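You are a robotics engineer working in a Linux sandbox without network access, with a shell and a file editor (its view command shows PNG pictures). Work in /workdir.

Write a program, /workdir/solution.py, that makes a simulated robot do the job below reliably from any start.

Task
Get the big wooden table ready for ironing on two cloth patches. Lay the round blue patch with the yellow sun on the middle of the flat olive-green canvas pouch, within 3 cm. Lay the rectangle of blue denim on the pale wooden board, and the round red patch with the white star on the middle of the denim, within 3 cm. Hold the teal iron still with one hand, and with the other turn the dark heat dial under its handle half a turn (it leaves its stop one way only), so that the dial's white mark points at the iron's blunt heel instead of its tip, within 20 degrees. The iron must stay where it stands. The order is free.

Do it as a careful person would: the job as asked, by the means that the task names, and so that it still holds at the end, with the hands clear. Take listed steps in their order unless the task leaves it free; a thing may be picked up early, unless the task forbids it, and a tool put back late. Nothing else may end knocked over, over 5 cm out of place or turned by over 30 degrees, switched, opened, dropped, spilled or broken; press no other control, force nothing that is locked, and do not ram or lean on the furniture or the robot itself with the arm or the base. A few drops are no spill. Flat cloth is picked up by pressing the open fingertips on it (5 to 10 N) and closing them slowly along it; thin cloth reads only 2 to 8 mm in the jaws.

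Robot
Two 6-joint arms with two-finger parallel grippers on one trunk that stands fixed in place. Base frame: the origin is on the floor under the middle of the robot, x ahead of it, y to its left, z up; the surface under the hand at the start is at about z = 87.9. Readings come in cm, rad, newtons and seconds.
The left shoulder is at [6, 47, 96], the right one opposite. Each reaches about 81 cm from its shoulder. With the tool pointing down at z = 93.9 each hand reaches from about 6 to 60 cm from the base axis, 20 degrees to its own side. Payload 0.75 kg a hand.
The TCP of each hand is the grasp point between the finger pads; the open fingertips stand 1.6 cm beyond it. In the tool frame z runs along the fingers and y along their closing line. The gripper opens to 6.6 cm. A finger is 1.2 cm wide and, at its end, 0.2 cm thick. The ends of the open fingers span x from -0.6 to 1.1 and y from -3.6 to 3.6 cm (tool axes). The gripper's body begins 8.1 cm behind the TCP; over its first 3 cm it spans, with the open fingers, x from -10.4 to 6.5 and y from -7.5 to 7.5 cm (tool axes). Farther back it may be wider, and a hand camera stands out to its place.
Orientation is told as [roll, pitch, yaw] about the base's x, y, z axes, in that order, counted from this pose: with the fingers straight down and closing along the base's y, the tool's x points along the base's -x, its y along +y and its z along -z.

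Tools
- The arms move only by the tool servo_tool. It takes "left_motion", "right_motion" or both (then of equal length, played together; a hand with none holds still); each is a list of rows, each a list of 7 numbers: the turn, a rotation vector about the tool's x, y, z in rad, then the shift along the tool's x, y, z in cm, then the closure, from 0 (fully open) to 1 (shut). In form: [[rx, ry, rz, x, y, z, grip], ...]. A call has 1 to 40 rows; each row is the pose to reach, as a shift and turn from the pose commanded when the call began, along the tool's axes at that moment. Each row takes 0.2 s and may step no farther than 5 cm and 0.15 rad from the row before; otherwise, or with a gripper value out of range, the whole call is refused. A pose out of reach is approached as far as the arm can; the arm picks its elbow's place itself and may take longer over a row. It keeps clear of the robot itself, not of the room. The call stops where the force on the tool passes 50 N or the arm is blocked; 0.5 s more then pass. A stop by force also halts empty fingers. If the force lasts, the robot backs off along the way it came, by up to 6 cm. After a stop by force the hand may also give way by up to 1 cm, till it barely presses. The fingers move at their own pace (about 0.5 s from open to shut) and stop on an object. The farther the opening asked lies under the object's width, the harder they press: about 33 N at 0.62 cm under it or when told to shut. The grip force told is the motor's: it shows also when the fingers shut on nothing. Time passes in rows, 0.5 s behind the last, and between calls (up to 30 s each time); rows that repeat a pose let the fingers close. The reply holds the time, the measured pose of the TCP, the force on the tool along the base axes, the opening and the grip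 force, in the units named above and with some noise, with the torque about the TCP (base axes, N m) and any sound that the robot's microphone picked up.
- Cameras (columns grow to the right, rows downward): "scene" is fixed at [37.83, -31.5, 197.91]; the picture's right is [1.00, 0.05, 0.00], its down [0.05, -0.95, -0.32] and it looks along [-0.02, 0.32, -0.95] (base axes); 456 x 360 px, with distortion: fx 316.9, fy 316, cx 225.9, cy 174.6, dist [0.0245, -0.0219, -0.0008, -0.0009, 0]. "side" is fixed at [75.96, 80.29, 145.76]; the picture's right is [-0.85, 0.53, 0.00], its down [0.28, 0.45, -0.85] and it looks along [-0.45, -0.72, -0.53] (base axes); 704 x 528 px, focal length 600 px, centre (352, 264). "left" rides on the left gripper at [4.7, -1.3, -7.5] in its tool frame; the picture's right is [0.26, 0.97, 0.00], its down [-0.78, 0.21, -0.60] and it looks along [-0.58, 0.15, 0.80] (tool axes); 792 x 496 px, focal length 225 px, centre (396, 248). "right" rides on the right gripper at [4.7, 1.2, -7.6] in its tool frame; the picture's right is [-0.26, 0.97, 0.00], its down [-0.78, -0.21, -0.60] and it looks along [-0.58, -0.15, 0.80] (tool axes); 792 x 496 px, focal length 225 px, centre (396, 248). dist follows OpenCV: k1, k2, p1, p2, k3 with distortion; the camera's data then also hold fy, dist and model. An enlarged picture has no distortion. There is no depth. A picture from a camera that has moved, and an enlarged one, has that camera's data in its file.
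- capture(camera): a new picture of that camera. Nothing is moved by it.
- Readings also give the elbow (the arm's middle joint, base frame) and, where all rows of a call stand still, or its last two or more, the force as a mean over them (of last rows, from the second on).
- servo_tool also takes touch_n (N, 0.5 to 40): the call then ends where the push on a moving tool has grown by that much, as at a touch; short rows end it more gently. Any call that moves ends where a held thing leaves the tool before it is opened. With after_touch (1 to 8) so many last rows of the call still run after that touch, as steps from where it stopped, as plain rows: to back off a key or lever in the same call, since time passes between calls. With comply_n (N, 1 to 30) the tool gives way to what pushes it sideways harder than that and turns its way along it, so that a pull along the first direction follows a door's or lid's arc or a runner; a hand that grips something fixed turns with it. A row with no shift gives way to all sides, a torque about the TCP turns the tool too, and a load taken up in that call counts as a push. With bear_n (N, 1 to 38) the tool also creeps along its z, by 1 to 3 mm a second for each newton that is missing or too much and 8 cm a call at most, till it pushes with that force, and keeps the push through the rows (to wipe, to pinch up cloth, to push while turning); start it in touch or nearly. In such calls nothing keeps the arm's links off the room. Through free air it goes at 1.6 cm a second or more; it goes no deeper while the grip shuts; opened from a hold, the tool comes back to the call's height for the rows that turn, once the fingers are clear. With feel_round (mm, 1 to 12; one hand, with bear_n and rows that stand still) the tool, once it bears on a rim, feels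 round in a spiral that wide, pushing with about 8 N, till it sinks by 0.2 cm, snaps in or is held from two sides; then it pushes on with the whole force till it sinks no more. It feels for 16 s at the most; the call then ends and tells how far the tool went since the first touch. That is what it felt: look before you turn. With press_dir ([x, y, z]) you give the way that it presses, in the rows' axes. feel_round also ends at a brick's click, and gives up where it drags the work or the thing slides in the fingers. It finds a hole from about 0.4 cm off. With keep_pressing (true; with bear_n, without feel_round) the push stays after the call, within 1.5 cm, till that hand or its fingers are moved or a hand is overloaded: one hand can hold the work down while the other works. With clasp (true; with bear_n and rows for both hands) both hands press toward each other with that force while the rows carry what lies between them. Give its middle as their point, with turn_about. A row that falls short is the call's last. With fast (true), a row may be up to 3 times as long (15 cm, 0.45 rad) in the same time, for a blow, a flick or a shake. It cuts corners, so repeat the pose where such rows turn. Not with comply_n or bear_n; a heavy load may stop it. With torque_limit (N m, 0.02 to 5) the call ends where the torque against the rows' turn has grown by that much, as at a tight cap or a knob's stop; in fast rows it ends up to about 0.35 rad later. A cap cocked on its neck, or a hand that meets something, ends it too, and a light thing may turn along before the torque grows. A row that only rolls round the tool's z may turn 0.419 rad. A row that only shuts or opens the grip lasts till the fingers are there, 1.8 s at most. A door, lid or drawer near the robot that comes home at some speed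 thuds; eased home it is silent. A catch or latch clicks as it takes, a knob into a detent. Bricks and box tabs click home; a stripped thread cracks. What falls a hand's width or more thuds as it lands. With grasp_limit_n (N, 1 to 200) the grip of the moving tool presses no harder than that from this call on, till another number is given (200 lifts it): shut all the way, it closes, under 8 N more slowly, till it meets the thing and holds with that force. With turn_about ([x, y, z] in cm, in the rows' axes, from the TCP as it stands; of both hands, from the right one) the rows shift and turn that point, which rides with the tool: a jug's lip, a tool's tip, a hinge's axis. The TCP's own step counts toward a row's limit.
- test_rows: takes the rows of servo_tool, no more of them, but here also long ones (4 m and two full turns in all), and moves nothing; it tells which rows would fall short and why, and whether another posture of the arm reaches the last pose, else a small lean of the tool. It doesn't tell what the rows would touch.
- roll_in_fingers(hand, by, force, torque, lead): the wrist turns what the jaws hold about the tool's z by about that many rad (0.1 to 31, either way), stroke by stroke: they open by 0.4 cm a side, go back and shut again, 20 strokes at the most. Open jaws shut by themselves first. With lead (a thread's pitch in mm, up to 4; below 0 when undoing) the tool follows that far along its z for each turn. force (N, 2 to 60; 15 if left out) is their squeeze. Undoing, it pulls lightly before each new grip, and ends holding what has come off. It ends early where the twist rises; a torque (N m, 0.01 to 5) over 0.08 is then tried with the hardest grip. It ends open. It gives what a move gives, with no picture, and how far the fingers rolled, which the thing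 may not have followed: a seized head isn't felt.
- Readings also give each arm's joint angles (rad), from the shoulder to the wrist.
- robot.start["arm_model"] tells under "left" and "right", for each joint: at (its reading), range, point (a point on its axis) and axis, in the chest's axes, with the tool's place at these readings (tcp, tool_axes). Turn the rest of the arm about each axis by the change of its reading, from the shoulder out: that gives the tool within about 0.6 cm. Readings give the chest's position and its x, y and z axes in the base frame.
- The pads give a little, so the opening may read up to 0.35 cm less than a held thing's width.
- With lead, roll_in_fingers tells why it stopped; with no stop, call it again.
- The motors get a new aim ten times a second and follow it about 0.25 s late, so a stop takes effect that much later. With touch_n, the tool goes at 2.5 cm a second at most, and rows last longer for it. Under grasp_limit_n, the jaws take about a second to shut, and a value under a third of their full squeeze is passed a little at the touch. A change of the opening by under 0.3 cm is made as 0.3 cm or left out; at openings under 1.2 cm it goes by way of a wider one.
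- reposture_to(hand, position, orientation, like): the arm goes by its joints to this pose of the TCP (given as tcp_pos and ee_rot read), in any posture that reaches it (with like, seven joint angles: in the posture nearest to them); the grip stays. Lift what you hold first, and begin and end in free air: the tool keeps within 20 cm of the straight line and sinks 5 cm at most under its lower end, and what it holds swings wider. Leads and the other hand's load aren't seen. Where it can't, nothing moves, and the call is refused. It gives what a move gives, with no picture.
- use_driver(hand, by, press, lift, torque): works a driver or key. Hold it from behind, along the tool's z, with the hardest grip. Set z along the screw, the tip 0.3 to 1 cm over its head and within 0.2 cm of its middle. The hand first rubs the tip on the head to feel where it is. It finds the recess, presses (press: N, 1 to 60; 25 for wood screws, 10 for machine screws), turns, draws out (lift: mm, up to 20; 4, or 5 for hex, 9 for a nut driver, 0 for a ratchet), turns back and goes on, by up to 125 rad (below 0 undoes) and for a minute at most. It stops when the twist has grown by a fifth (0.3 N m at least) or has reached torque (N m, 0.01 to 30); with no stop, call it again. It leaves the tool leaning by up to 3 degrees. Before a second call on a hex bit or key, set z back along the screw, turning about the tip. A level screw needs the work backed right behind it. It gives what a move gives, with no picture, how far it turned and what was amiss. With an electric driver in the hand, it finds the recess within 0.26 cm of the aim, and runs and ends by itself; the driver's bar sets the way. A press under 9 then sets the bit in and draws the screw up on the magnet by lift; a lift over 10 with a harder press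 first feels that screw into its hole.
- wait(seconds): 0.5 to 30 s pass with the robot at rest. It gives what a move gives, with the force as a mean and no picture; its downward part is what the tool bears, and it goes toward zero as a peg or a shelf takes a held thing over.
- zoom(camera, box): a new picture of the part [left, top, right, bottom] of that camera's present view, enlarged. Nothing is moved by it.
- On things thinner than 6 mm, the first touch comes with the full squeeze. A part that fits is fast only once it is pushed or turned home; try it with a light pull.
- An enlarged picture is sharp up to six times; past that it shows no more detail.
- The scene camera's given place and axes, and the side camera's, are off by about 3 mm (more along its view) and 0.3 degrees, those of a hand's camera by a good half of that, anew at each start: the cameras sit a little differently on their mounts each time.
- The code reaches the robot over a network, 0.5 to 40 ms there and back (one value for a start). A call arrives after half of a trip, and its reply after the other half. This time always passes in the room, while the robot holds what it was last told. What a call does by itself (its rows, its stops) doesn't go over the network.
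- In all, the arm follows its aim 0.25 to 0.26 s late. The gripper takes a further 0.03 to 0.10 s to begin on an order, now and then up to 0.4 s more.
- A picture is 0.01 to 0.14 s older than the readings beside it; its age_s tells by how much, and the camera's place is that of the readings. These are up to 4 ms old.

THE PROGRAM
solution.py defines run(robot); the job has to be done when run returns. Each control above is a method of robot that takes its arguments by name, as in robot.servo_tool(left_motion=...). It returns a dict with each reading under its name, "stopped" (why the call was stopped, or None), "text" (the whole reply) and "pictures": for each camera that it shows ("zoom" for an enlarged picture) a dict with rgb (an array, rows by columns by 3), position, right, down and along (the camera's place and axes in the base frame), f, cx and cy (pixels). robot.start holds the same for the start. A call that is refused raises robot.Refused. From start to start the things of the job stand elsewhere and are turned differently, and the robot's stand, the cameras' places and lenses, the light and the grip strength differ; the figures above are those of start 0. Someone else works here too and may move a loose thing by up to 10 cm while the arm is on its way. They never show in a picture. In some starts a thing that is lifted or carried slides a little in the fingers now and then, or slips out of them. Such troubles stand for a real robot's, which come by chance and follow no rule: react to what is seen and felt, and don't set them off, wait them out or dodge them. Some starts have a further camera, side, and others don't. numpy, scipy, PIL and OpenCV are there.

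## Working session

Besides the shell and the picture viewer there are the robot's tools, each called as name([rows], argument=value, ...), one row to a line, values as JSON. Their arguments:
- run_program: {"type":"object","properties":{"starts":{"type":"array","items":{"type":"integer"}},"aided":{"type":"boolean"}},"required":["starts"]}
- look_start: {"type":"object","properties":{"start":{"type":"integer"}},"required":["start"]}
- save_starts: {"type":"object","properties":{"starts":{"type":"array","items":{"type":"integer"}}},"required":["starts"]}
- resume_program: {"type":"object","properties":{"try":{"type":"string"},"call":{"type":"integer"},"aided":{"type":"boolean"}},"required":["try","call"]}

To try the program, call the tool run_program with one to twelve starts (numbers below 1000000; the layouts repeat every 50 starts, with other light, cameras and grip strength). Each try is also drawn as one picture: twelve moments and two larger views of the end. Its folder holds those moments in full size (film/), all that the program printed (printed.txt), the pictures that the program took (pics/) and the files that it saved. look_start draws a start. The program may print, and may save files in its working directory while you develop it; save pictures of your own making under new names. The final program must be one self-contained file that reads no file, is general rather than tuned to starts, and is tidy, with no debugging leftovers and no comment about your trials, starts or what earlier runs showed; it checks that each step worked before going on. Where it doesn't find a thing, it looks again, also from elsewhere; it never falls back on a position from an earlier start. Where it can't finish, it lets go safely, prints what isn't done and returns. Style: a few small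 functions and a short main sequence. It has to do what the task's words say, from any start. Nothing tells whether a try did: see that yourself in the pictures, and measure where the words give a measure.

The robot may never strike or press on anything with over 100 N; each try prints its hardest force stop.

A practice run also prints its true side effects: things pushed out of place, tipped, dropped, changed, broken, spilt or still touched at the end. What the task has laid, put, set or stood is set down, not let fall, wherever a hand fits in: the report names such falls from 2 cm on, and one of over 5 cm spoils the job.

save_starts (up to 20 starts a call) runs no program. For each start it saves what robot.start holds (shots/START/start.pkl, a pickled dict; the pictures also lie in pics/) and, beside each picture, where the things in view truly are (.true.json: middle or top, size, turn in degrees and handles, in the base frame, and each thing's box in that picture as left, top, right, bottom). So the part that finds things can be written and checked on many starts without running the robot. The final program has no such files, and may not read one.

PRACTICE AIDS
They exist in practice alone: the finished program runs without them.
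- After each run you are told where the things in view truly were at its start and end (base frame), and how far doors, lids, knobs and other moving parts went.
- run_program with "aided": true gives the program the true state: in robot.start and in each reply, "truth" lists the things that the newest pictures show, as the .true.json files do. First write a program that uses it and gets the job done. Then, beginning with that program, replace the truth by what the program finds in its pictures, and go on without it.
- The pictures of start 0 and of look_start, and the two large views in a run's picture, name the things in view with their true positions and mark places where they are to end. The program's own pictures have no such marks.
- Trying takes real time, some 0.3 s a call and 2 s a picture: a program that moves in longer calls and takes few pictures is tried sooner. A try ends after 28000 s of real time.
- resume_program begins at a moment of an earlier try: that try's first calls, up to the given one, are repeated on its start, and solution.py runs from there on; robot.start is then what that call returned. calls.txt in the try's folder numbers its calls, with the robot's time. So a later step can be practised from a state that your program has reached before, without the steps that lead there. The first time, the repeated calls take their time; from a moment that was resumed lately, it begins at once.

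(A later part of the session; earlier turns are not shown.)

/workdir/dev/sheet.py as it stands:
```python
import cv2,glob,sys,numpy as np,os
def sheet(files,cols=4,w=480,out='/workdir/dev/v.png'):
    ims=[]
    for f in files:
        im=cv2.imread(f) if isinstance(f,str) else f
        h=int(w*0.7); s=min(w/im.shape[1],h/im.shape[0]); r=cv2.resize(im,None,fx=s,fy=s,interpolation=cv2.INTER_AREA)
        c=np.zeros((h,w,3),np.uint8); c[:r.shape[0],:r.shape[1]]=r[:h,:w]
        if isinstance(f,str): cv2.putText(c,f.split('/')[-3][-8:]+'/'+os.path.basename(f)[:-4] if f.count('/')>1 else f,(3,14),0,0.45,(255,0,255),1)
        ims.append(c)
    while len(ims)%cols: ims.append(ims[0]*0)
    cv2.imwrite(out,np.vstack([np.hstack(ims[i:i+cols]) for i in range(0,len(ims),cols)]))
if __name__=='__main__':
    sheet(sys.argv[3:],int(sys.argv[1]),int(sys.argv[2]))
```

```bash
cd /workdir && cat src/a_geometry.py src/b_vision.py
```

```text
"""Lay out two patches and a piece of denim for ironing, and turn the iron's heat dial.

Lengths are in cm, angles in rad, and poses are 4 x 4 matrices in the base frame.
"""
import copy
import itertools

import cv2
import numpy as np
from numpy.linalg import inv, norm
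from scipy.optimize import linprog
from scipy.spatial import ConvexHull
from scipy.spatial.transform import Rotation


class Setback(Exception):
    """A step did not go as it should and has to be started again."""


class Moved(Setback):
    """A thing is not where it was last seen."""


# ---------------------------------------------------------------- geometry

UP = np.array([0.0, 0.0, 1.0])


def about_y(angle):
    c, s = np.cos(angle), np.sin(angle)
    return np.array([[c, 0, s], [0, 1, 0], [-s, 0, c]])


def about_z(angle):
    c, s = np.cos(angle), np.sin(angle)
    return np.array([[c, -s, 0], [s, c, 0], [0, 0, 1]])


def toward(heading):
    return about_z(heading)[:, 0]


def heading_of(vector):
    return np.arctan2(vector[1], vector[0])


def wrapped(angle, period=2 * np.pi):
    return (angle + period / 2) % period - period / 2


def frame(axes, at, point=(0, 0, 0)):
    """The pose with these axes that has its own `point` at `at`."""
    pose = np.eye(4)
    pose[:3, :3], pose[:3, 3] = axes, at - axes @ point
    return pose


def shifted(pose, by):
    return frame(pose[:3, :3], pose[:3, 3] + by)


def placed(pose, points):
    return np.asarray(points) @ pose[:3, :3].T + pose[:3, 3]


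def turn_of(pose):
    return Rotation.from_matrix(pose[:3, :3]).as_rotvec()


def way(start, end):
    """How far apart two poses are; a turn counts as the way that it makes the wrist go."""
    return max(norm((end - start)[:3, 3]), 18 * norm(turn_of(inv(start) @ end)))


def between(start, end, share, point=(0, 0, 0)):
    """A pose on the way between two others, on which their `point` goes straight."""
    turn = Rotation.from_rotvec(share * turn_of(inv(start) @ end)).as_matrix()
    return frame(start[:3, :3] @ turn, placed(start + share * (end - start), point), point)


def eased(count):
    """Shares of a way that begins and ends slowly."""
    return (1 - np.cos(np.pi * np.arange(1, count + 1) / count)) / 2


# ---------------------------------------------------------------- the things

def ring(radius, z, x=0.0, y=0.0):
    return np.array([radius * toward(a) + (x, y, z) for a in np.arange(24) * np.pi / 12])


def ball(radius, z=0.0, x=0.0):
    return np.vstack([ring(radius * np.cos(a), z + radius * np.sin(a), x) for a in np.linspace(-1.5, 1.5, 9)])


def slab(length, width, *heights):
    return np.array(list(itertools.product((-length / 2, length / 2), (-width / 2, width / 2), heights)))


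DIAL_X, DIAL_FOOT, DIAL_TOP = 1.5, 7.55, 8.3
HANDLE = np.array([(1.96, 6.3, -6.95), (1.74, 10.9, -5.8), (1.46, 12.6, -4.3),
                   (1.33, 13.3, 8.6), (1.65, 10.9, 11.6), (1.92, 7.6, 11.9)])  # radius, z, x


def iron_parts():
    """The iron's convex parts with their colours; its x runs from the tip to the heel."""
    half = np.array([(-13.8, 0, 1.5), (-12.1, 1.25, 0.75), (-6.7, 3.15, 0.75), (-1.6, 4.35, 0.55), (4, 5.4, 0.8),
                     (9, 5.7, 0.55), (14.1, 5.5, 1.45), (-12, 0, 4.5), (-8, 2.1, 4), (-2, 3.7, 4.55),
                     (14, 5.15, 4.85), (-8, 0, 7.5), (0.4, 1.7, 7.6), (2.2, 3.25, 6.85), (13.55, 4.1, 7.1)])
    knots = [ring(*HANDLE[0]), *(ball(*knot) for knot in HANDLE[1:-1]), ring(*HANDLE[-1])]
    parts = [("teal", [half, half * (1, -1, 1)]),
             ("dark", [ring(2.03, DIAL_FOOT, DIAL_X), ring(1.93, DIAL_TOP - 0.1, DIAL_X)])]
    parts += [("white", pair) for pair in zip(knots, knots[1:])]
    parts += [("dark", [ring(0.55, 13.7, -4, y), ring(0.55, 14.5, -4, y)]) for y in (-0.83, 0.83)]
    return [(colour, np.vstack(points)) for colour, points in parts]


PATCH_RADIUS = 3.6
DISC = np.vstack([ring(PATCH_RADIUS - 0.1, 0.03), ring(PATCH_RADIUS, 0.15), ring(PATCH_RADIUS - 0.1, 0.3)])
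SHAPES = {
    "iron": iron_parts(),
    "pouch": [("olive", np.vstack([ball(0.8) + corner for corner in slab(15.4, 10.4, 0.8, 1.2)]))],
    "board": [("pale", slab(24, 14, 1.95, 2))],
    "denim": [("blue", slab(11, 8.5, 0, 0.3))],
    "blue patch": [("blue", DISC)],
    "red patch": [("red", DISC)],
}
BASES = {"blue patch": ("pouch",), "denim": ("board",), "red patch": ("board", "denim")}  # from the bottom up
HULLS = {name: [ConvexHull(points).equations for _, points in parts] for name, parts in SHAPES.items()}
FOOTPRINTS = {name: ConvexHull(parts[0][1][:, :2]) for name, parts in SHAPES.items()}

# Mixes of a view's channels in which each colour stands out from what lies round it.
TINTS = {"blue": (-1, 0, 1, 0), "red": (1, -1, 0, 0), "olive": (-1.6, 1.6, -0.6, 0), "pale": (-1.6, 3, -1.1, 0),
         "teal": (-1.6, 1.6, 0, 0), "white": (0.7, -0.3, 0.9, 0), "dark": (-1, 0.4, 0, 0), "wood": (0, 0, 0, 1)}


def outside(planes, points):
    """How far the points lie outside a convex hull, given by its planes."""
    return (points @ planes[:, :-1].T + planes[:, -1]).max(-1)


class Thing:
    """Something of known shape, with the middle of its foot `at` and its length along `yaw`, tilted by a matrix."""

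    def __init__(self, name, at, yaw, tilt=np.eye(3)):
        self.name, self.at, self.yaw, self.tilt = name, np.array(at, float), yaw, tilt
        self.match = self.seen = 0.0

    @property
    def pose(self):
        return frame(self.tilt @ about_z(self.yaw), self.at)

    @property
    def corners(self):
        return placed(self.pose, np.vstack([points for _, points in SHAPES[self.name]]))

    @property
    def top(self):
        return np.r_[self.at[:2], self.corners[:, 2].max()]

    @property
    def rim(self):
        return placed(self.pose, [self.extents(self.yaw + a)[0] * toward(a) for a in np.arange(60) * np.pi / 30])

    def beyond_rim(self, points):
        """How far the points lie outside it, seen from above."""
        return outside(FOOTPRINTS[self.name].equations, placed(inv(self.pose), points)[..., :2])

    def extents(self, heading):
        """How far from its middle its rim and its farthest corner lie along a heading."""
        footprint, along = FOOTPRINTS[self.name], toward(heading - self.yaw)[:2]
        return 1 / max(footprint.equations[:, :2] @ along / -footprint.equations[:, 2]), max(footprint.points @ along)

    def distance(self, points):
        return np.min([outside(hull, placed(inv(self.pose), points)) for hull in HULLS[self.name]], axis=0)

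    def outline(self, view):
        """Points on its outline in a view, with their outward normals in the picture and their tints."""
        parts = [(colour, placed(self.pose, corners)) for colour, corners in SHAPES[self.name]]
        hulls = [ConvexHull(view.project(corners), qhull_options="QJ") for _, corners in parts]
        found = []
        for i, ((colour, corners), hull) in enumerate(zip(parts, hulls)):
            loop = np.r_[hull.vertices, hull.vertices[0]]
            sides = np.diff(hull.points[loop], axis=0)
            lengths = np.clip(norm(sides, axis=1), 1e-9, 600)
            marks = np.arange(0, lengths.sum(), 4)
            k, share = np.divmod(np.interp(marks, np.r_[0, lengths.cumsum()], np.arange(len(loop))), 1)
            k = np.minimum(k.astype(int), len(sides) - 1)
            first, second = corners[loop[k]], corners[loop[k + 1]]
            points = first + share[:, None] * (second - first)
            normals = sides[k, ::-1] * (1, -1) / (norm(sides[k], axis=1, keepdims=True) + 1e-9)
            keep = np.minimum(view.depth(first), view.depth(second)) > 1
            for j, (other_colour, _) in enumerate(parts):
                if j > i or (j < i and other_colour == colour):
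                    keep &= outside(hulls[j].equations, view.project(points) + normals) > 0
            found.append((points[keep], normals[keep], np.tile(TINTS[colour], (keep.sum(), 1))))
        return [np.vstack(column) for column in zip(*found)]


class Table(Thing):
    """The table top: `at` lies on its near edge and `yaw` points across it."""

    def beyond_rim(self, points):
        return (self.at - points) @ toward(self.yaw)

    def distance(self, points):
        return np.maximum(points[..., 2] - self.at[2], self.beyond_rim(points))

    def outline(self, view):
        points = placed(self.pose, np.outer(np.arange(-55, 55, 0.35), (0, 1, 0)))
        points = points[view.depth(points) > 3]
        marks = norm(np.diff(view.project(points), axis=0), axis=1).cumsum() // 4
        points = points[np.unique(marks, return_index=True)[1]]
        along, inward = (view.project(points + toward(self.yaw + a) / 10) - view.project(points)
                         for a in (np.pi / 2, 0))
        normals = along[:, ::-1] * (1, -1) / norm(along, axis=1, keepdims=True)
        normals *= -np.sign((normals * inward).sum(1, keepdims=True))
        return points, normals, np.tile(TINTS["wood"], (len(points), 1))


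# ---------------------------------------------------------------- seeing

CELL = 0.35
GRID = np.dstack(np.meshgrid(np.arange(10, 82, CELL), np.arange(-70, 76, CELL), indexing="ij"))
CONTRASTS = {"iron": 0.4, "pouch": 0.3, "board": 0.15, "denim": 0.4, "blue patch": 0.3, "red patch": 0.2}
LEAST_MATCHES = {"iron": 0.65, "pouch": 0.7, "board": 0.75, "denim": 0.8, "blue patch": 0.7, "red patch": 0.7}


class View:
    """A picture, as log red, log green, log blue and warmth, with the pose of its camera."""

    def __init__(self, picture):
        axes = np.array([picture["right"], picture["down"], picture["along"]]).T
        self.pose = frame(axes, np.array(picture["position"]))
        self.focal = np.array([picture["f"], picture.get("fy", picture["f"])])
        self.centre = np.array([picture["cx"], picture["cy"]]) - 0.5
        rgb = picture["rgb"]
        self.size = np.array(rgb.shape[1::-1])
        if "dist" in picture:
            lens = np.r_[np.c_[np.diag(self.focal), self.centre], [[0, 0, 1]]]
            rgb = cv2.undistort(rgb, lens, np.array(picture["dist"], float))
        rgb = cv2.GaussianBlur(np.float32(rgb), (0, 0), 0.7)
        warmth = 1.25 * rgb[..., 0] - np.minimum(rgb[..., 2], 160)  # high on wood, and on glare
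        self.channels = np.dstack([np.log(rgb + 25), warmth / 200])
        top = rgb.max(2)
        black = np.float32((top < 85) & (top - rgb.min(2) < 10 + 0.2 * top))
        self.hidden = cv2.morphologyEx(black, cv2.MORPH_OPEN, np.ones((9, 9)))  # by the robot

    def depth(self, points):
        return (points - self.pose[:3, 3]) @ self.pose[:3, 2]

    def project(self, points):
        local = placed(inv(self.pose), points)
        return local[..., :2] / np.maximum(local[..., 2:], 0.5) * self.focal + self.centre

    def colour(self, pixels):
        return cv2.remap(self.channels, np.float32(pixels), None, cv2.INTER_LINEAR, borderMode=cv2.BORDER_REPLICATE)

    def shows(self, pixels):
        """Whether the pixels lie in the picture and are not hidden."""
        return cv2.remap(self.hidden, np.float32(pixels), None, cv2.INTER_LINEAR, borderValue=1) < 0.3

    def without(self, bodies):
        """The same view, in which what these convex bodies cover counts as hidden."""
        view = copy.copy(self)
        view.hidden = self.hidden.copy()
        for corners in bodies:
            cv2.fillConvexPoly(view.hidden, cv2.convexHull(np.int32(self.project(corners).round())), 1)
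        return view

    def box_round(self, points):
        """The part of the picture that holds the points, or None where they lie outside it."""
        pixels = self.project(points)
        low, high = np.clip([pixels.min(0), pixels.max(0)], 0, self.size).astype(int)
        return [*low.tolist(), *high.tolist()] if min(high - low) >= 16 else None


def edges(view, thing, reach):
    """The outline's visible points and normals, with the offset and weight of an edge within `reach` pixels."""
    points, normals, tints = thing.outline(view)
    thing.match = thing.seen = 0.0
    if not len(points):
        return points, normals, np.zeros(0), np.zeros(0)
    steps, spacing = np.linspace(-1.4 * reach, 1.4 * reach, 29, retstep=True)
    pixels = view.project(points)[:, None] + steps[:, None] * normals[:, None]
    along = normals[:, None, ::-1] * (1, -1)
    shade = np.mean([(view.colour(pixels + k * along) * tints[:, None]).sum(2) for k in (-1.3, 0, 1.3)], axis=0)
    window = np.ones((1, 9), np.uint8)
    if isinstance(thing, Table):  # the robot's own stand may lie right behind the table's edge
        window[:, 2:] = 0
    seen = cv2.erode(np.uint8(view.shows(pixels)), window)
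    if thing.name == "denim" and seen.any():  # edges between quite other colours do not count
        shade = np.maximum(shade, np.percentile(shade[seen > 0], 85) - 0.6)
    drop = cv2.filter2D(shade, -1, np.array([[1, 2, 3, 3, 0, -3, -3, -2, -1]]) / 9)
    k = (drop * seen)[:, 4:-4].argmax(1) + 4
    before, peak, after = (drop[np.arange(len(k)), k + d] for d in (-1, 0, 1))
    offsets = steps[k] + spacing * np.clip((before - after) / (2 * (before - 2 * peak + after) - 1e-9), -1, 1)
    seen = seen[:, 14] > 0
    good = seen & (peak >= np.maximum(before, after)) & (peak > 0.03)
    thing.seen = seen.mean()
    near = abs(offsets) < np.maximum(reach / 2, 0.13 * view.focal[0] / view.depth(points))
    thing.match = (good & near).sum() / max(seen.sum(), 1)
    return points[seen], normals[seen], offsets[seen], (good * np.minimum(peak / 0.12, 1))[seen]


def fit(view, things, reaches, plays, camera_play=(1e-6, 1e-6), nudge=np.zeros(6)):
    """Move the things and the camera, each within its play, till the outlines lie on the picture's edges.

    The camera begins `nudge` plays off its place. Returns a score for how much of the outlines has found an edge.
    """
    def move(step):
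        view.pose = frame(Rotation.from_rotvec(step[3:6]).as_matrix() @ view.pose[:3, :3], view.pose[:3, 3] + step[:3])
        for thing, (x, y, yaw) in zip(things, step[6:].reshape(-1, 3)):
            thing.at, thing.yaw = thing.at + (x, y, 0), thing.yaw + yaw

    play = np.r_[np.repeat(camera_play, 3), np.outer(plays, (1, 1, 0.1)).ravel()]
    total = play * np.r_[nudge, np.zeros(3 * len(things))]
    move(total)
    for reach in reaches:
        axes, eye = view.pose[:3, :3], view.pose[:3, 3]
        past_iron = view.without(thing.corners for thing in things if thing.name == "iron")
        equations = []
        for i, thing in enumerate(things):
            points, normals, offsets, weights = edges(view if thing.name == "iron" else past_iron, thing, reach)
            local = (points - eye) @ axes
            gain = normals * view.focal / local[:, 2:]
            gain = np.c_[gain, -(gain * local[:, :2]).sum(1) / local[:, 2]] @ axes.T
            rows = np.zeros((len(points), len(play)))
            rows[:, :6] = -np.c_[gain, np.cross(points - eye, gain)]
            rows[:, 6 + 3 * i:9 + 3 * i] = np.c_[gain[:, :2], np.cross(points - thing.at, gain)[:, 2]]
            equations.append((rows, offsets, weights, np.full(len(rows), i)))
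        rows, offsets, weights, owners = (np.concatenate(column) for column in zip(*equations))
        step = np.zeros(len(play))
        for scale in reach * np.array([2, 1, 0.5, 0.3, 0.3]):
            trust = weights / (1 + ((offsets - rows @ step) / scale) ** 2) ** 2 / (reach / 2) ** 2
            step = np.linalg.solve(rows.T * trust @ rows + np.diag(play ** -2),
                                   rows.T * trust @ offsets - total / play ** 2)
        total += step
        move(step)
    return np.maximum(np.bincount(owners, trust * (reach / 2) ** 2 - 0.3), 0).sum() - 3 * norm(total / play) ** 2


def fit_hand_view(view, things, plays, doubt):
    """The camera's pose and copies of the things, from the best of wide and narrow fits with different beginnings.

    The doubt, up to 1, tells how far off the camera's pose may be.
    """
    beginnings = [(np.zeros(6), skipped) for skipped in (0, 2, 4)]
    beginnings += [(size * axis, 2) for size in (1.8, -1.8) for axis in np.eye(3, 6)]
    if doubt == 1:
        beginnings += [(size * axis, 0) for size in (2.5, -2.5) for axis in np.eye(6)]
    reaches, fits = (60, 45, 30, 20, 12, 7, 4, 4), []
    for nudge, skipped in beginnings:
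        camera, *copies = map(copy.copy, (view, *things))
        score = fit(camera, copies, reaches[skipped:], plays, (0.8 * doubt, 0.035 * doubt), nudge)
        fits.append((score, camera.pose, copies))
    return max(fits, key=lambda found: found[0])[1:]


def fit_close_up(view, thing):
    """A copy of the thing, from the best of fits that begin at its place and round it."""
    reaches = view.focal[0] / view.depth(thing.at) * np.array([1.5, 1.2, 1, 0.8, 0.8])
    copies = [Thing(thing.name, thing.at + by, thing.yaw, thing.tilt) for by in (0, *ring(1.2, 0)[::4])]
    return max(copies, key=lambda found: fit(view, [found], reaches, [2]))


def is_plain_to_see(view, thing):
    """Whether a fitted thing has found its outline, and a patch also the emblem in its middle."""
    rings = view.colour(view.project(placed(thing.pose, [ring(0.5, 0.3), ring(2.2, 0.3)])))
    middle, field = np.median(rings @ TINTS[SHAPES[thing.name][0][0]], axis=1)
    has_outline = thing.match > LEAST_MATCHES[thing.name] and thing.seen > 0.4
    return has_outline and (field - middle > 0.22 or not thing.name.endswith("patch"))


def from_above(view, colour, height):
    """The picture's tint on GRID at a height, and where it is seen."""
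    pixels = view.project(np.dstack([GRID, np.full(GRID.shape[:2], height)]))
    return view.colour(pixels) @ np.float32(TINTS[colour]), np.float32(view.shows(pixels))


def stencils(name, yaw):
    """The cells just inside a thing's rim, and the cells that have another colour."""
    half = int((norm(SHAPES[name][0][1][:, :2], axis=1).max() + 2) / CELL)
    axis = np.arange(-half, half + 1) * CELL
    beyond = Thing(name, (0, 0, 0), yaw).beyond_rim(np.dstack(np.meshgrid(axis, axis, 0, indexing="ij")))
    inner, outer = beyond < 0, (beyond >= 0) & (beyond < 1.6)
    if name != "iron":
        inner &= beyond > -2.2
    if name.endswith("patch"):
        outer |= beyond < -2.6
    return np.float32(inner / inner.sum()), np.float32(outer / outer.sum())


def candidates(view, name, table_height, count=4):
    """The likeliest places of a thing in a view."""
    colour, corners = SHAPES[name][0]
    shade, seen = from_above(view, colour, table_height + corners[:, 2].mean())

    def statistics(stencil):
        share, first, second = (cv2.filter2D(seen * shade ** k, -1, stencil, borderType=0) for k in range(3))
        share = np.maximum(share, 1e-3)
        return share, first / share, np.maximum(second / share - (first / share) ** 2, 0)

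    def score(yaw):
        (seen_in, mean_in, spread_in), (seen_out, mean_out, spread_out) = map(statistics, stencils(name, yaw))
        step = mean_in - mean_out
        clearness = step / np.sqrt(step ** 2 + 2 * (spread_in + spread_out) + CONTRASTS[name] ** 2 / 4)
        return clearness * np.clip(np.minimum(seen_out + 0.2, seen_in) / 0.7, 0, 1)

    yaws = np.radians(np.arange(0, 360 if name == "iron" else 1 if name.endswith("patch") else 180, 7.5))
    scores, found = np.array([score(yaw) for yaw in yaws]), []
    for _ in range(count):
        k, i, j = np.unravel_index(scores.argmax(), scores.shape)
        found.append(Thing(name, (*GRID[i, j], table_height), yaws[k]))
        alike = (np.cos(yaws - yaws[k]) > 0) | (name != "iron")  # the iron may stand there the other way round
        scores[alike[:, None, None] & (norm(GRID - GRID[i, j], axis=2) < 6)] = -1
    return found


def find_table(view, height):
    """The long straight line ahead of the robot at which the wood begins."""
    shade, _ = from_above(view, "wood", height)
    rise = np.clip(cv2.filter2D(shade, -1, np.array([[-1, -1, -1, 0, 1, 1, 1]]).T / 3), -0.3, 0.6)
    columns = np.flatnonzero(abs(GRID[0, :, 1]) < 55)

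    def strength(line):
        row, yaw = line
        rows = np.round(row - np.tan(yaw) * GRID[0, columns, 1] / CELL).astype(int)
        return rise[np.clip(rows, 0, len(rise) - 1), columns].mean()

    row, yaw = max(itertools.product(range(len(rise) // 2), np.arange(-0.3, 0.3, 0.005)), key=strength)
    table = Table("table", (GRID[row, 0, 0], 0, height), yaw)
    fit(view, [table], (4, 3, 3), [1])
    return table


def mark_turn(view, iron, expected):
    """How far the dial's mark is turned clockwise from the iron's tip, or None where glare hides it."""
    turns = np.radians(np.arange(-16, 290, 2))
    dial = placed(iron.pose, (DIAL_X, 0, DIAL_TOP + 0.1))

    def along_mark(aside):
        bar = np.linspace((0.9, aside, 0), (1.55, aside, 0), 9)
        return view.colour(view.project(np.array([dial + bar @ about_z(iron.yaw + np.pi - t).T for t in turns])))

    def ridge(width):
        left, right = ((along_mark(0) - along_mark(aside))[..., 0] for aside in (width, -width))
        return np.percentile(np.minimum(left, right), 30, axis=1)

    strength = np.maximum(ridge(0.2), ridge(0.3)) / (1 + (turns - expected) ** 2)
    return turns[strength.argmax()] if strength.max() > 0.18 else None
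```

```bash
cd /workdir && cat dev/aid.py dev/dbg.py dev/m6.py dev/m12.py; ls dev/m*.py; cat dev/dr.py; head -5 runs/067_start210/log.txt; grep -c MARK runs/067_start210/log.txt
```

```text
np.set_printoptions(precision=2,suppress=True,linewidth=200)
TRUE={'blue patch':'iron-on patch','red patch':'sew-on patch','denim':'stiffened denim cuff','board':'sanded sign board','pouch':'stiff canvas pouch','iron':'iron'}
def true_things(truth):
    T={t['name']:t for t in truth}
    return {k:Thing(k,[*T[v]['centre'][:2],T[v]['foot_top_z'][0]],np.radians(T[v]['yaw']+(90 if k=='denim' else 0))) for k,v in TRUE.items() if v in T}
def draw(view,things,z=1):
    im=cv2.resize(np.clip(np.exp(view.channels[...,:3])-25,0,255).astype(np.uint8)[...,::-1],None,fx=z,fy=z)
    h=cv2.resize(view.hidden,im.shape[1::-1])>.5; im[h]=im[h]*.6+(0,40,0)
    for t in things:
        for u in view.project(t.outline(view)[0]):
            if abs(u).max()<5000: cv2.circle(im,tuple(int(round((v+.5)*z-.5)) for v in u),1,(255,0,255),-1)
        P,N,O,W=edges(view,copy.copy(t),max(4,view.focal[0]/view.depth(t.at)*.55*(view.focal[0]>400)))
        for u in (view.project(P)+N*O[:,None])[W>0]: cv2.circle(im,tuple(int(round((v+.5)*z-.5)) for v in u),1,(255,255,0),-1)
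    return im
def load(f):
    import json
    p=json.load(open(f[:-4]+'.json')); p['rgb']=cv2.imread(f)[...,::-1]; return p

# ======== debugging wrapper (development only)
import functools, sys, os
LOG=open('log.txt','w'); TR={}; NP=[0]; CALL=[0]
def log(*a): print(*a,file=LOG,flush=True)
def tstr(k):
    t=TR.get(TRUE.get(k,k))
    return '-' if not t else f"{t['centre']} yaw {t.get('yaw')} tilt {t.get('tilt')} {t.get('now','')}"
class Spy:
    def __init__(s,r): s.r=r; s.start=r.start; s.Refused=r.Refused; s.n=0
    def __getattr__(s,name):
        def call(**kw):
            s.n+=1; CALL[0]=s.n; o=getattr(s.r,name)(**kw); TR.update({t['name']:t for t in o.get('truth') or []})
            if name=='servo_tool':
                f=sys._getframe(1); st=[]
                while f and f.f_code.co_name not in('run','main'): st.append(f.f_code.co_name); f=f.f_back
                for h in('left','right'):
                    if h+'_motion' in kw: log(s.n,o['time_s'],h[0],'<'.join([x for x in st if x not in('play','follow','g','<lambda>')][:3]),len(kw[h+'_motion']),np.round(kw[h+'_motion'][-1][3:],1),o[h+'_tcp_pos'],'F',o[h+'_contact_force'],'gap',o[h+'_finger_gap'],o[h+'_gripper_force'],o['stopped'] or '',*[f'{k}={v}' for k,v in o.items() if not k.startswith(('left','right','chest','time','text','stopped','truth','pictures'))])
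                for h in('left','right'):
                    if h+'_motion' in kw and set(st)&PEEK: peek(s,np.array(o[h+'_tcp_pos']),name=f'peek{s.n:03d}')
            return o
        return call
_fit=Workplace.fit_at_rest
def fit_at_rest(w,view,thing):
    r=_fit(w,view,thing); things=[r]
    if 1:
        NP[0]+=1; t=things[0]; log('  fit',NP[0],f'| {t.name} m{t.match:.2f} s{t.seen:.2f} at {t.at} {np.degrees(t.yaw):.0f} true {tstr(t.name)}')
        if t.match<.8: cv2.imwrite(f'fit{NP[0]:03d}.jpg',draw(view,things))
    return r
Workplace.fit_at_rest=fit_at_rest
_fhv=fit_hand_view
def fit_hand_view(view,things,plays,cp):
    p,T=_fhv(view,things,plays,cp); NP[0]+=1; t=T[0]
    log('  look',NP[0],(p-view.pose)[:3,3].round(1),np.degrees(turn_of(p@inv(view.pose))).round(1),f'{t.name} m{t.match:.2f} s{t.seen:.2f} at {t.at[:2].round(1)} {np.degrees(t.yaw):.0f} d{norm(t.at-things[0].at):.1f} true {tstr(t.name)}',*[f'|{u.name[:3]} {u.match:.1f} {u.seen:.1f}' for u in T[1:] if u.seen>.1])
    v=copy.copy(view); v.pose=p; cv2.imwrite(f'fit{NP[0]:03d}.jpg',draw(v,T))
    import pickle; pickle.dump((CALL[0],view.pose,[(u.name,u.at,u.yaw) for u in things],plays,p,TR),open(f'look{NP[0]:03d}.pkl','wb'))
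    return p,T
PEEK=set(); WATCH=[]
def peek(robot,at,r=9,cam='side',name='peek'):
    if cam not in robot.start['pictures']: cam='scene'
    box=View(robot.start['pictures'][cam]).box_round(at+slab(1.4*r,1.4*r,-r/3,r/2))
    if box:
        cv2.imwrite(name+'.jpg',robot.zoom(camera=cam,box=box)['pictures']['zoom']['rgb'][...,::-1])
        log('     true',*[tstr(k) for k in WATCH])
_play=Arm.play
def play(self,path,openings=None,**o):
    _play(self,path,openings,**o)
    if len(path)>1 and abs(path[0]-path[-1]).max()>1e-6: log('        err',(self.pose-self.forward(path[-1]))[:3,3].round(1),((self.joints-path[-1])*1000).astype(int))
Arm.play=play
_mt=mark_turn
def mark_turn(view,iron,expected):
    t=_mt(view,iron,expected); NP[0]+=1; log('   MARK',NP[0],None if t is None else round(np.degrees(t)),'exp',round(np.degrees(expected)),'true',TR.get('iron heat dial',{}).get('now'))
    cv2.imwrite(f'mark{NP[0]:03d}.jpg',draw(view,[iron])); return t
_init=Setback.__init__
def _si(s,*a): log('SETBACK',*a); _init(s,*a)
Setback.__init__=_si
_survey=Workplace.survey; PUT=[]
def _wrap(f):
    def g(work,arm,name,*a):
        f(work,arm,name,*a); PUT.append((name,heading_of(arm.pose[:3,2] if a else -arm.pose[:3,0]),np.round(a,1),round(np.arcsin(-arm.pose[2,2]),2)))
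    return g
put_by_faces=_wrap(put_by_faces)
def survey(w):
    _survey(w); s=''
    while PUT and TR:
        n,h,a,d=PUT.pop(); s=f'PUT {n[:3]} '+str((about_z(-h)@(np.array(TR[TRUE[n]]['centre'])-TR[TRUE[BASES[n][-1]]]['centre']))[:2].round(1))+f' {a} {d}'
    log('SURVEY',*[f'{off_centre(w,n):.1f}' for n in BASES],round(np.degrees(w.dial_turn)),'' if w.mark_seen else '?',*w.missing,s)
Workplace.survey=survey
_run=run
def run(robot):
    _run(Spy(robot))
_mt=mark_turn
def mark_turn(view,iron,expected):
    t=_mt(view,iron,expected); NP[0]+=1; log('   MARK',NP[0],None if t is None else round(np.degrees(t)),'exp',round(np.degrees(expected)),'true',TR.get('iron heat dial',{}).get('now'))
    cv2.imwrite(f'mark{NP[0]:03d}.jpg',draw(view,[iron])); return t
_init=Setback.__init__
def _si(s,*a): log('SETBACK',*a); _init(s,*a)
Setback.__init__=_si
_survey=Workplace.survey; PUT=[]
def _wrap(f):
    def g(work,arm,name,*a):
        f(work,arm,name,*a); PUT.append((name,heading_of(arm.pose[:3,2] if a else -arm.pose[:3,0]),np.round(a,1),round(np.arcsin(-arm.pose[2,2]),2)))
    return g
put_by_faces=_wrap(put_by_faces)
def survey(w):
    _survey(w); s=''
    while PUT and TR:
        n,h,a,d=PUT.pop(); s=f'PUT {n[:3]} '+str((about_z(-h)@(np.array(TR[TRUE[n]]['centre'])-TR[TRUE[BASES[n][-1]]]['centre']))[:2].round(1))+f' {a} {d}'
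    log('SURVEY',*[f'{off_centre(w,n):.1f}' for n in BASES],round(np.degrees(w.dial_turn)),'' if w.mark_seen else '?',*w.missing,s)
Workplace.survey=survey
_run=run
def run(robot):
    _run(Spy(robot))
STEPS[:]=['blue patch']
dev/m1.py
dev/m10.py
dev/m11.py
dev/m12.py
dev/m13.py
dev/m14.py
dev/m15.py
dev/m16.py
dev/m17.py
dev/m2.py
dev/m3.py
dev/m4.py
dev/m5.py
dev/m6.py
dev/m7.py
dev/m8.py
dev/m9.py
import sys,glob,re
for d in sorted(glob.glob(f'/workdir/runs/{sys.argv[1]}*')):
    out=[];p0=None;last=None
    for l in open(d+'/log.txt'):
        m=re.search(r'iron m.*true \[([^\]]*)\] yaw (\S+)',l)
        if m:
            p=[float(x) for x in m[1].split(',')[:2]]+[float(m[2])]; p0=p0 or p
            s='(%.1f %.1f %.0f)'%tuple(a-b for a,b in zip(p,p0))
            if s!=last and last: out.append(s)
            last=s
        if 'set_jaws<grip<turn_dial' in l: out.append('HOLD')
        if 'set_jaws<grip<stroke' in l: out.append('s')
        if 'SURVEY' in l: out.append('|')
    print(d[-11:],''.join(out))
2 1.0 r set_jaws<withdraw<let_go 1 [ 0. -0. -0.  0.] [30.0, -46.99, 115.79] F [-2.2, 0.4, -2.0] gap 6.59 0.0 
3 1.7 l set_jaws<withdraw<let_go 1 [ 0.  0. -0.  0.] [30.39, 18.18, 119.35] F [-3.6, 5.1, -7.6] gap 6.59 0.1 
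4 10.4 l travel<park<survey 40 [ 4.7 43.4  2.6  0. ] [26.0, 61.98, 116.67] F [9.9, 6.7, 11.3] gap 6.59 0.0 
5 13.1 l travel<park<survey 11 [1.8 4.4 0.8 0. ] [21.8, 64.24, 115.52] F [8.0, 7.6, 11.3] gap 6.59 0.1 
        err [-0.2  0.2 -0.5] [ 30   7  10 -22   0  27]
0
```

```bash
cd /workdir && ls runs/068_start210/mark* runs/068_start210/pics | head -30; python3 dev/sheet.py 2 640 runs/068_start210/mark016.jpg runs/068_start210/fit015.jpg runs/068_start210/mark111.jpg runs/068_start210/fit110.jpg
```

```text
runs/068_start210/mark014.jpg
runs/068_start210/mark016.jpg
runs/068_start210/mark109.jpg
runs/068_start210/mark111.jpg

runs/068_start210/pics:
000_left.json
000_left.png
000_right.json
000_right.png
000_scene.json
000_scene.png
000_side.json
000_side.png
001_scene.json
001_scene.png
009_scene.json
009_scene.png
010_zoom.json
010_zoom.png
011_zoom.json
011_zoom.png
012_zoom.json
012_zoom.png
013_zoom.json
013_zoom.png
014_zoom.json
014_zoom.png
015_zoom.json
015_zoom.png
```

View /workdir/dev/v.png

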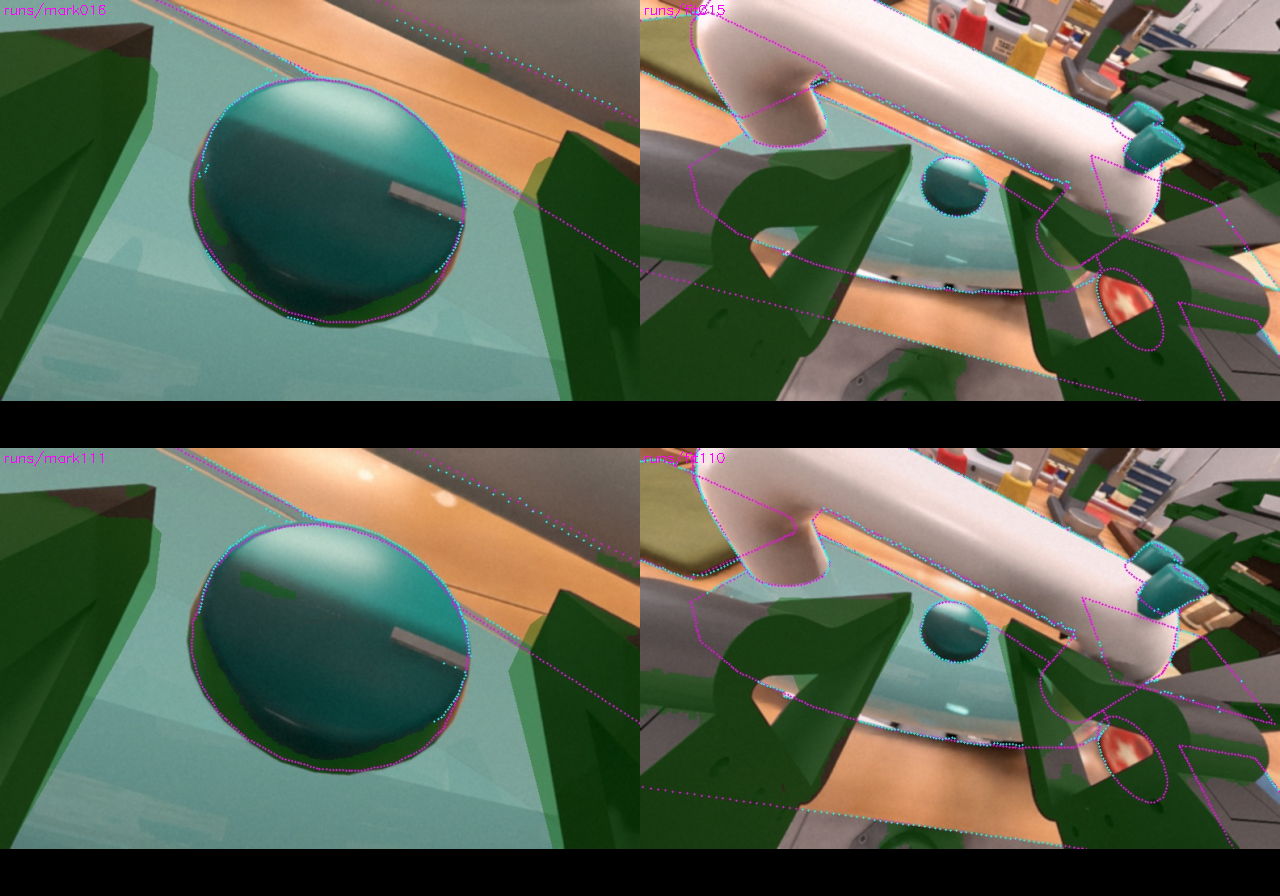

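```bash
cd /workdir && grep "fit.*| iron" runs/068_start210/log.txt | cut -c1-130 | awk 'NR<8 || /m0.[5-9]/' | head -40; for r in 061 065 068; do python3 dev/dr.py $r; done
```

```text
  fit 1 | iron m0.77 s1.00 at [41.26  4.01 88.  ] 81 true [41.1, 4.1, 96.3] yaw 82.0 tilt 0 
  fit 17 | iron m0.62 s1.00 at [42.65  3.14 88.  ] 75 true [42.5, 3.2, 96.3] yaw 75.0 tilt 0 
  fit 18 | iron m0.62 s1.00 at [42.65  3.13 88.  ] 75 true [42.5, 3.2, 96.3] yaw 75.0 tilt 0 
  fit 19 | iron m0.27 s0.69 at [ 24.69 -27.7   88.  ] 356 true [42.5, 3.2, 96.3] yaw 75.0 tilt 0 
  fit 20 | iron m0.13 s1.00 at [55.19 28.3  88.  ] 72 true [42.5, 3.2, 96.3] yaw 75.0 tilt 0 
  fit 21 | iron m0.32 s1.00 at [60.42 38.61 88.  ] 246 true [42.5, 3.2, 96.3] yaw 75.0 tilt 0 
  fit 27 | iron m0.62 s1.00 at [42.65  3.14 88.  ] 75 true [42.5, 3.2, 96.3] yaw 75.0 tilt 0 
  fit 28 | iron m0.63 s1.00 at [42.65  3.13 88.  ] 75 true [42.5, 3.2, 96.3] yaw 75.0 tilt 0 
  fit 33 | iron m0.86 s0.25 at [42.69  3.05 88.  ] 74 true [42.5, 3.2, 96.3] yaw 75.0 tilt 0 
  fit 38 | iron m0.87 s0.25 at [42.68  3.06 88.  ] 74 true [42.5, 3.2, 96.3] yaw 75.0 tilt 0 
  fit 44 | iron m0.94 s0.18 at [42.23  3.52 88.  ] 75 true [42.5, 3.2, 96.3] yaw 75.0 tilt 0 
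  fit 49 | iron m0.93 s0.18 at [42.24  3.67 88.  ] 75 true [42.5, 3.2, 96.3] yaw 75.0 tilt 0 
  fit 54 | iron m0.64 s1.00 at [42.65  3.14 88.  ] 75 true [42.5, 3.2, 96.3] yaw 75.0 tilt 0 
  fit 55 | iron m0.63 s1.00 at [42.64  3.13 88.  ] 75 true [42.5, 3.2, 96.3] yaw 75.0 tilt 0 
  fit 64 | iron m0.62 s1.00 at [42.65  3.14 88.  ] 75 true [42.5, 3.2, 96.3] yaw 75.0 tilt 0 
  fit 65 | iron m0.62 s1.00 at [42.65  3.13 88.  ] 75 true [42.5, 3.2, 96.3] yaw 75.0 tilt 0 
  fit 70 | iron m0.97 s0.29 at [42.61  3.04 88.  ] 74 true [42.5, 3.2, 96.3] yaw 75.0 tilt 0 
  fit 75 | iron m0.94 s0.29 at [42.61  3.04 88.  ] 74 true [42.5, 3.2, 96.3] yaw 75.0 tilt 0 
  fit 81 | iron m0.95 s0.17 at [42.32  3.81 88.  ] 75 true [42.5, 3.2, 96.3] yaw 75.0 tilt 0 
  fit 86 | iron m0.95 s0.17 at [42.32  3.8  88.  ] 75 true [42.5, 3.2, 96.3] yaw 75.0 tilt 0 
  fit 91 | iron m0.65 s1.00 at [42.65  3.13 88.  ] 75 true [42.5, 3.2, 96.3] yaw 75.0 tilt 0 
  fit 92 | iron m0.62 s1.00 at [42.65  3.13 88.  ] 75 true [42.5, 3.2, 96.3] yaw 75.0 tilt 0 
  fit 101 | iron m0.66 s1.00 at [42.65  3.13 88.  ] 75 true [42.5, 3.2, 96.3] yaw 75.0 tilt 0 
  fit 112 | iron m0.62 s1.00 at [43.85  2.33 88.  ] 71 true [43.7, 2.4, 96.3] yaw 71.0 tilt 0 
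  fit 113 | iron m0.62 s1.00 at [43.85  2.34 88.  ] 71 true [43.7, 2.4, 96.3] yaw 71.0 tilt 0 
  fit 122 | iron m0.63 s1.00 at [43.85  2.33 88.  ] 71 true [43.7, 2.4, 96.3] yaw 71.0 tilt 0 
  fit 123 | iron m0.62 s1.00 at [43.85  2.33 88.  ] 71 true [43.7, 2.4, 96.3] yaw 71.0 tilt 0 
  fit 128 | iron m0.88 s0.27 at [43.77  2.18 88.  ] 70 true [43.7, 2.4, 96.3] yaw 71.0 tilt 0 
  fit 133 | iron m0.87 s0.27 at [43.76  2.19 88.  ] 70 true [43.7, 2.4, 96.3] yaw 71.0 tilt 0 
  fit 139 | iron m0.92 s0.17 at [43.36  3.6  88.  ] 71 true [43.7, 2.4, 96.3] yaw 71.0 tilt 0 
  fit 144 | iron m0.92 s0.17 at [43.37  3.63 88.  ] 71 true [43.7, 2.4, 96.3] yaw 71.0 tilt 0 
  fit 149 | iron m0.62 s1.00 at [43.85  2.34 88.  ] 71 true [43.7, 2.4, 96.3] yaw 71.0 tilt 0 
  fit 150 | iron m0.63 s1.00 at [43.85  2.34 88.  ] 71 true [43.7, 2.4, 96.3] yaw 71.0 tilt 0 
  fit 159 | iron m0.62 s1.00 at [43.85  2.34 88.  ] 71 true [43.7, 2.4, 96.3] yaw 71.0 tilt 0 
  fit 160 | iron m0.62 s1.00 at [43.85  2.34 88.  ] 71 true [43.7, 2.4, 96.3] yaw 71.0 tilt 0 
  fit 165 | iron m0.96 s0.27 at [43.52  2.39 88.  ] 71 true [43.7, 2.4, 96.3] yaw 71.0 tilt 0 
  fit 170 | iron m0.96 s0.28 at [43.51  2.39 88.  ] 71 true [43.7, 2.4, 96.3] yaw 71.0 tilt 0 
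  fit 176 | iron m0.96 s0.16 at [43.39  3.74 88.  ] 71 true [43.7, 2.4, 96.3] yaw 71.0 tilt 0 
  fit 181 | iron m0.93 s0.16 at [43.39  3.76 88.  ] 71 true [43.7, 2.4, 96.3] yaw 71.0 tilt 0 
  fit 186 | iron m0.63 s1.00 at [43.85  2.33 88.  ] 71 true [43.7, 2.4, 96.3] yaw 71.0 tilt 0 
61_start101 |HOLD(0.0 -0.2 -1)s(-0.1 -0.3 -1)ss(-0.2 -0.4 -2)s(-0.1 -0.3 -1)s(-0.1 -0.3 -2)s(0.0 -0.3 -2)|||||
61_start103 |HOLDs(0.1 -0.1 -1)ss(0.1 -0.1 -2)s(0.1 0.0 -2)sss(0.1 -0.1 -2)ss(0.1 -0.1 -3)s||||
61_start106 |HOLD(-0.1 0.0 0)s(-0.2 0.1 0)s(-0.1 0.0 0)s(-0.1 0.1 -1)s(0.2 0.0 -1)s(0.2 0.0 -2)s(0.3 0.0 -2)s(0.1 0.1 -2)||||
61_start108 |HOLDs(0.0 0.0 -1)ss(0.1 -0.1 -2)s(0.1 -0.2 -2)s(0.0 -0.2 -3)s||||
61_start109 |HOLD(0.1 0.0 0)s(0.2 -0.1 -1)s(0.1 -0.1 -1)s(0.1 0.0 -1)ss(0.0 0.0 -1)s||||
61_start113 |HOLDs(0.3 -0.1 -2)s(0.5 -0.1 -3)s(0.3 0.0 -3)s(0.4 -0.1 -3)s(0.3 0.0 -3)ss||||
61_start114 |HOLD(-0.1 0.0 0)s(-0.1 -0.1 0)sss(-0.1 -0.2 0)s(-0.2 -0.2 0)s|||||||||||||||||
61_start118 |HOLD(-0.1 0.0 -1)s(-0.2 0.2 0)s(-0.1 0.2 0)s(-0.1 0.1 0)s(-0.2 0.2 0)s(-0.2 0.4 1)s(0.0 0.3 1)||||
61_start123 |HOLD(0.2 0.0 0)s(0.3 -0.1 0)s(0.3 -0.1 -1)sss(0.2 0.0 -1)||||
61_start125 |HOLD(0.0 0.4 2)s(-0.1 0.5 2)ss(-0.1 0.6 2)sss(-0.2 0.6 2)||||
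61_start126 |HOLDs(-0.1 0.0 0)s(0.1 -0.1 0)s(0.1 -0.3 0)s(0.2 -0.3 0)s(0.1 -0.2 0)s(0.1 -0.3 0)||||
061_start61 |HOLD(0.0 0.2 -1)s(0.1 0.1 -1)s(0.3 -0.1 -2)s(0.3 0.0 -2)s(0.4 -0.2 -2)(0.4 -0.1 -2)ss(0.3 -0.1 -2)||||
65_start114 |HOLD(-0.2 -0.1 -1)s(-0.3 -0.2 -1)s(-0.2 -0.1 -1)s(-0.3 -0.2 -1)ss(-0.3 -0.2 -2)s(-0.3 -0.2 -1)||||
65_start200 |HOLD(-0.1 0.2 -1)s(0.0 0.3 0)s(0.2 0.3 0)s(0.4 0.3 0)ss(0.4 0.3 1)s(0.4 0.5 1)|||||
65_start202 |HOLD(-0.1 0.0 0)s(0.2 -0.1 0)(0.3 -0.1 0)ss(0.5 -0.1 0)sss(0.6 -0.1 0)||||
65_start204 |HOLD(-0.1 0.0 0)s(0.0 0.0 0)ss(0.0 0.1 0)ss(0.1 0.1 0)s(0.1 0.0 0)|||||
65_start207 |HOLDs(0.2 -0.1 0)s(0.3 -0.2 0)s(0.2 -0.1 0)s(0.1 -0.1 0)s(0.2 -0.1 1)s(0.1 -0.1 1)s||||||||||
65_start214 |HOLD(-0.1 -0.1 0)s(-0.1 0.0 0)s(-0.1 -0.1 0)s(-0.2 -0.2 0)s(-0.2 -0.1 -1)ss||||
65_start215 |HOLDs(0.1 0.0 0)(0.1 0.1 0)s(0.1 0.0 0)s(0.1 0.1 1)s(0.0 0.0 1)(0.1 0.2 1)s(0.0 0.1 1)(0.1 0.3 2)s(0.0 0.1 2)s(0.1 0.2 2)(0.1 0.3 2)s(0.0 0.1 2)||||
65_start216 |HOLD(-0.1 -0.1 2)s(-0.2 -0.3 1)sss(-0.3 -0.3 1)s(-0.3 -0.4 1)s||||
65_start219 |HOLDs(0.0 0.1 0)s(-0.1 0.0 0)(0.0 0.0 0)s(-0.1 0.0 -1)ssss(-0.1 -0.1 -1)s(-0.1 0.0 -1)ss(-0.1 -0.1 -1)s(-0.2 -0.1 -1)s(0.0 0.1 -1)|||||
65_start224 |HOLD(0.2 -0.1 2)s(0.2 0.0 1)s(0.7 -0.2 -2)s(0.7 0.0 -6)(0.8 0.0 -6)s(1.0 -0.1 -11)s(1.2 -0.1 -15)(1.3 -0.1 -15)s(1.4 -0.2 -15)s(1.5 -0.4 -16)||||
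65_start227 |HOLD(-0.1 0.1 0)ss(-0.2 0.1 -1)ss(-0.2 0.2 -1)ss(-0.2 0.1 -1)s(-0.3 0.2 -1)ss(-0.2 0.1 -1)s(-0.1 0.1 -1)||||
65_start228 |HOLDsss(0.1 0.0 0)s(0.0 0.0 0)s(0.0 0.1 0)s||||
68_start205 |HOLDs(0.0 -0.1 0)s(-0.1 -0.1 0)sss(0.0 -0.1 0)s(0.1 -0.2 0)||||
68_start207 |HOLDs(0.1 -0.1 0)s(0.2 -0.1 0)sss(0.1 -0.1 0)s(0.2 -0.1 0)s||||
68_start210 |HOLD(0.0 0.0 -1)s(1.4 -0.9 -7)|||HOLDs(2.6 -1.7 -11)|||||||
68_start212 |HOLD(0.0 0.0 1)s(0.0 -0.2 1)s(0.0 -0.1 1)s(-0.1 -0.3 1)s(0.0 -0.2 1)s(-0.1 -0.3 1)s(0.0 -0.2 1)s(-0.1 -0.4 0)s(-0.1 -0.3 1)||||
68_start217 |HOLDs(0.1 -0.2 0)ss(-0.1 -0.2 1)ss(-0.3 0.0 1)s(-0.1 -0.2 2)|||||
68_start220 |HOLDs(0.0 0.0 -1)ss(0.1 0.0 -1)ss(0.0 0.1 -1)s||||
68_start221 |HOLD(-0.1 0.1 0)ss(0.0 0.0 -1)ss(0.1 0.0 -1)s(0.0 0.0 -1)s(0.1 -0.1 -1)s(0.1 0.0 -1)|||||
68_start222 |HOLD(0.0 -0.1 0)s(0.1 -0.1 0)s(0.3 -0.2 0)sss(0.2 -0.1 0)s(0.2 -0.2 0)||||
68_start224 |HOLD(0.2 -0.1 2)s(0.2 0.0 1)s(0.6 -0.1 -2)s(0.7 0.1 -6)(0.8 0.0 -6)s(0.8 0.1 -9)s(1.0 0.0 -13)s(1.2 -0.1 -13)s(1.3 -0.2 -14)||||
68_start229 |HOLD(-0.1 0.1 -1)ss(-0.3 0.2 -1)s(-0.2 0.2 -1)s(-0.3 0.2 -1)(-0.2 0.2 -1)s(-0.3 0.3 0)s(-0.2 0.1 -1)s(-0.3 0.3 0)s(-0.4 0.3 0)||||||
68_start257 |HOLDs(0.1 -0.1 0)sss(0.2 -0.1 0)s(0.2 -0.2 0)s(0.1 -0.1 0)s(0.0 -0.1 0)s(0.1 -0.2 0)s(0.1 -0.1 0)||||
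68_start269 |HOLD(-0.1 0.0 0)s(-0.1 0.0 -1)ssss(0.0 0.1 -1)ss(0.0 0.2 -2)(0.0 0.2 -3)s(0.1 0.2 -2)(0.1 0.2 -3)ss(0.1 0.3 -3)s(0.0 0.1 -3)(0.0 0.2 -3)s|||||
```

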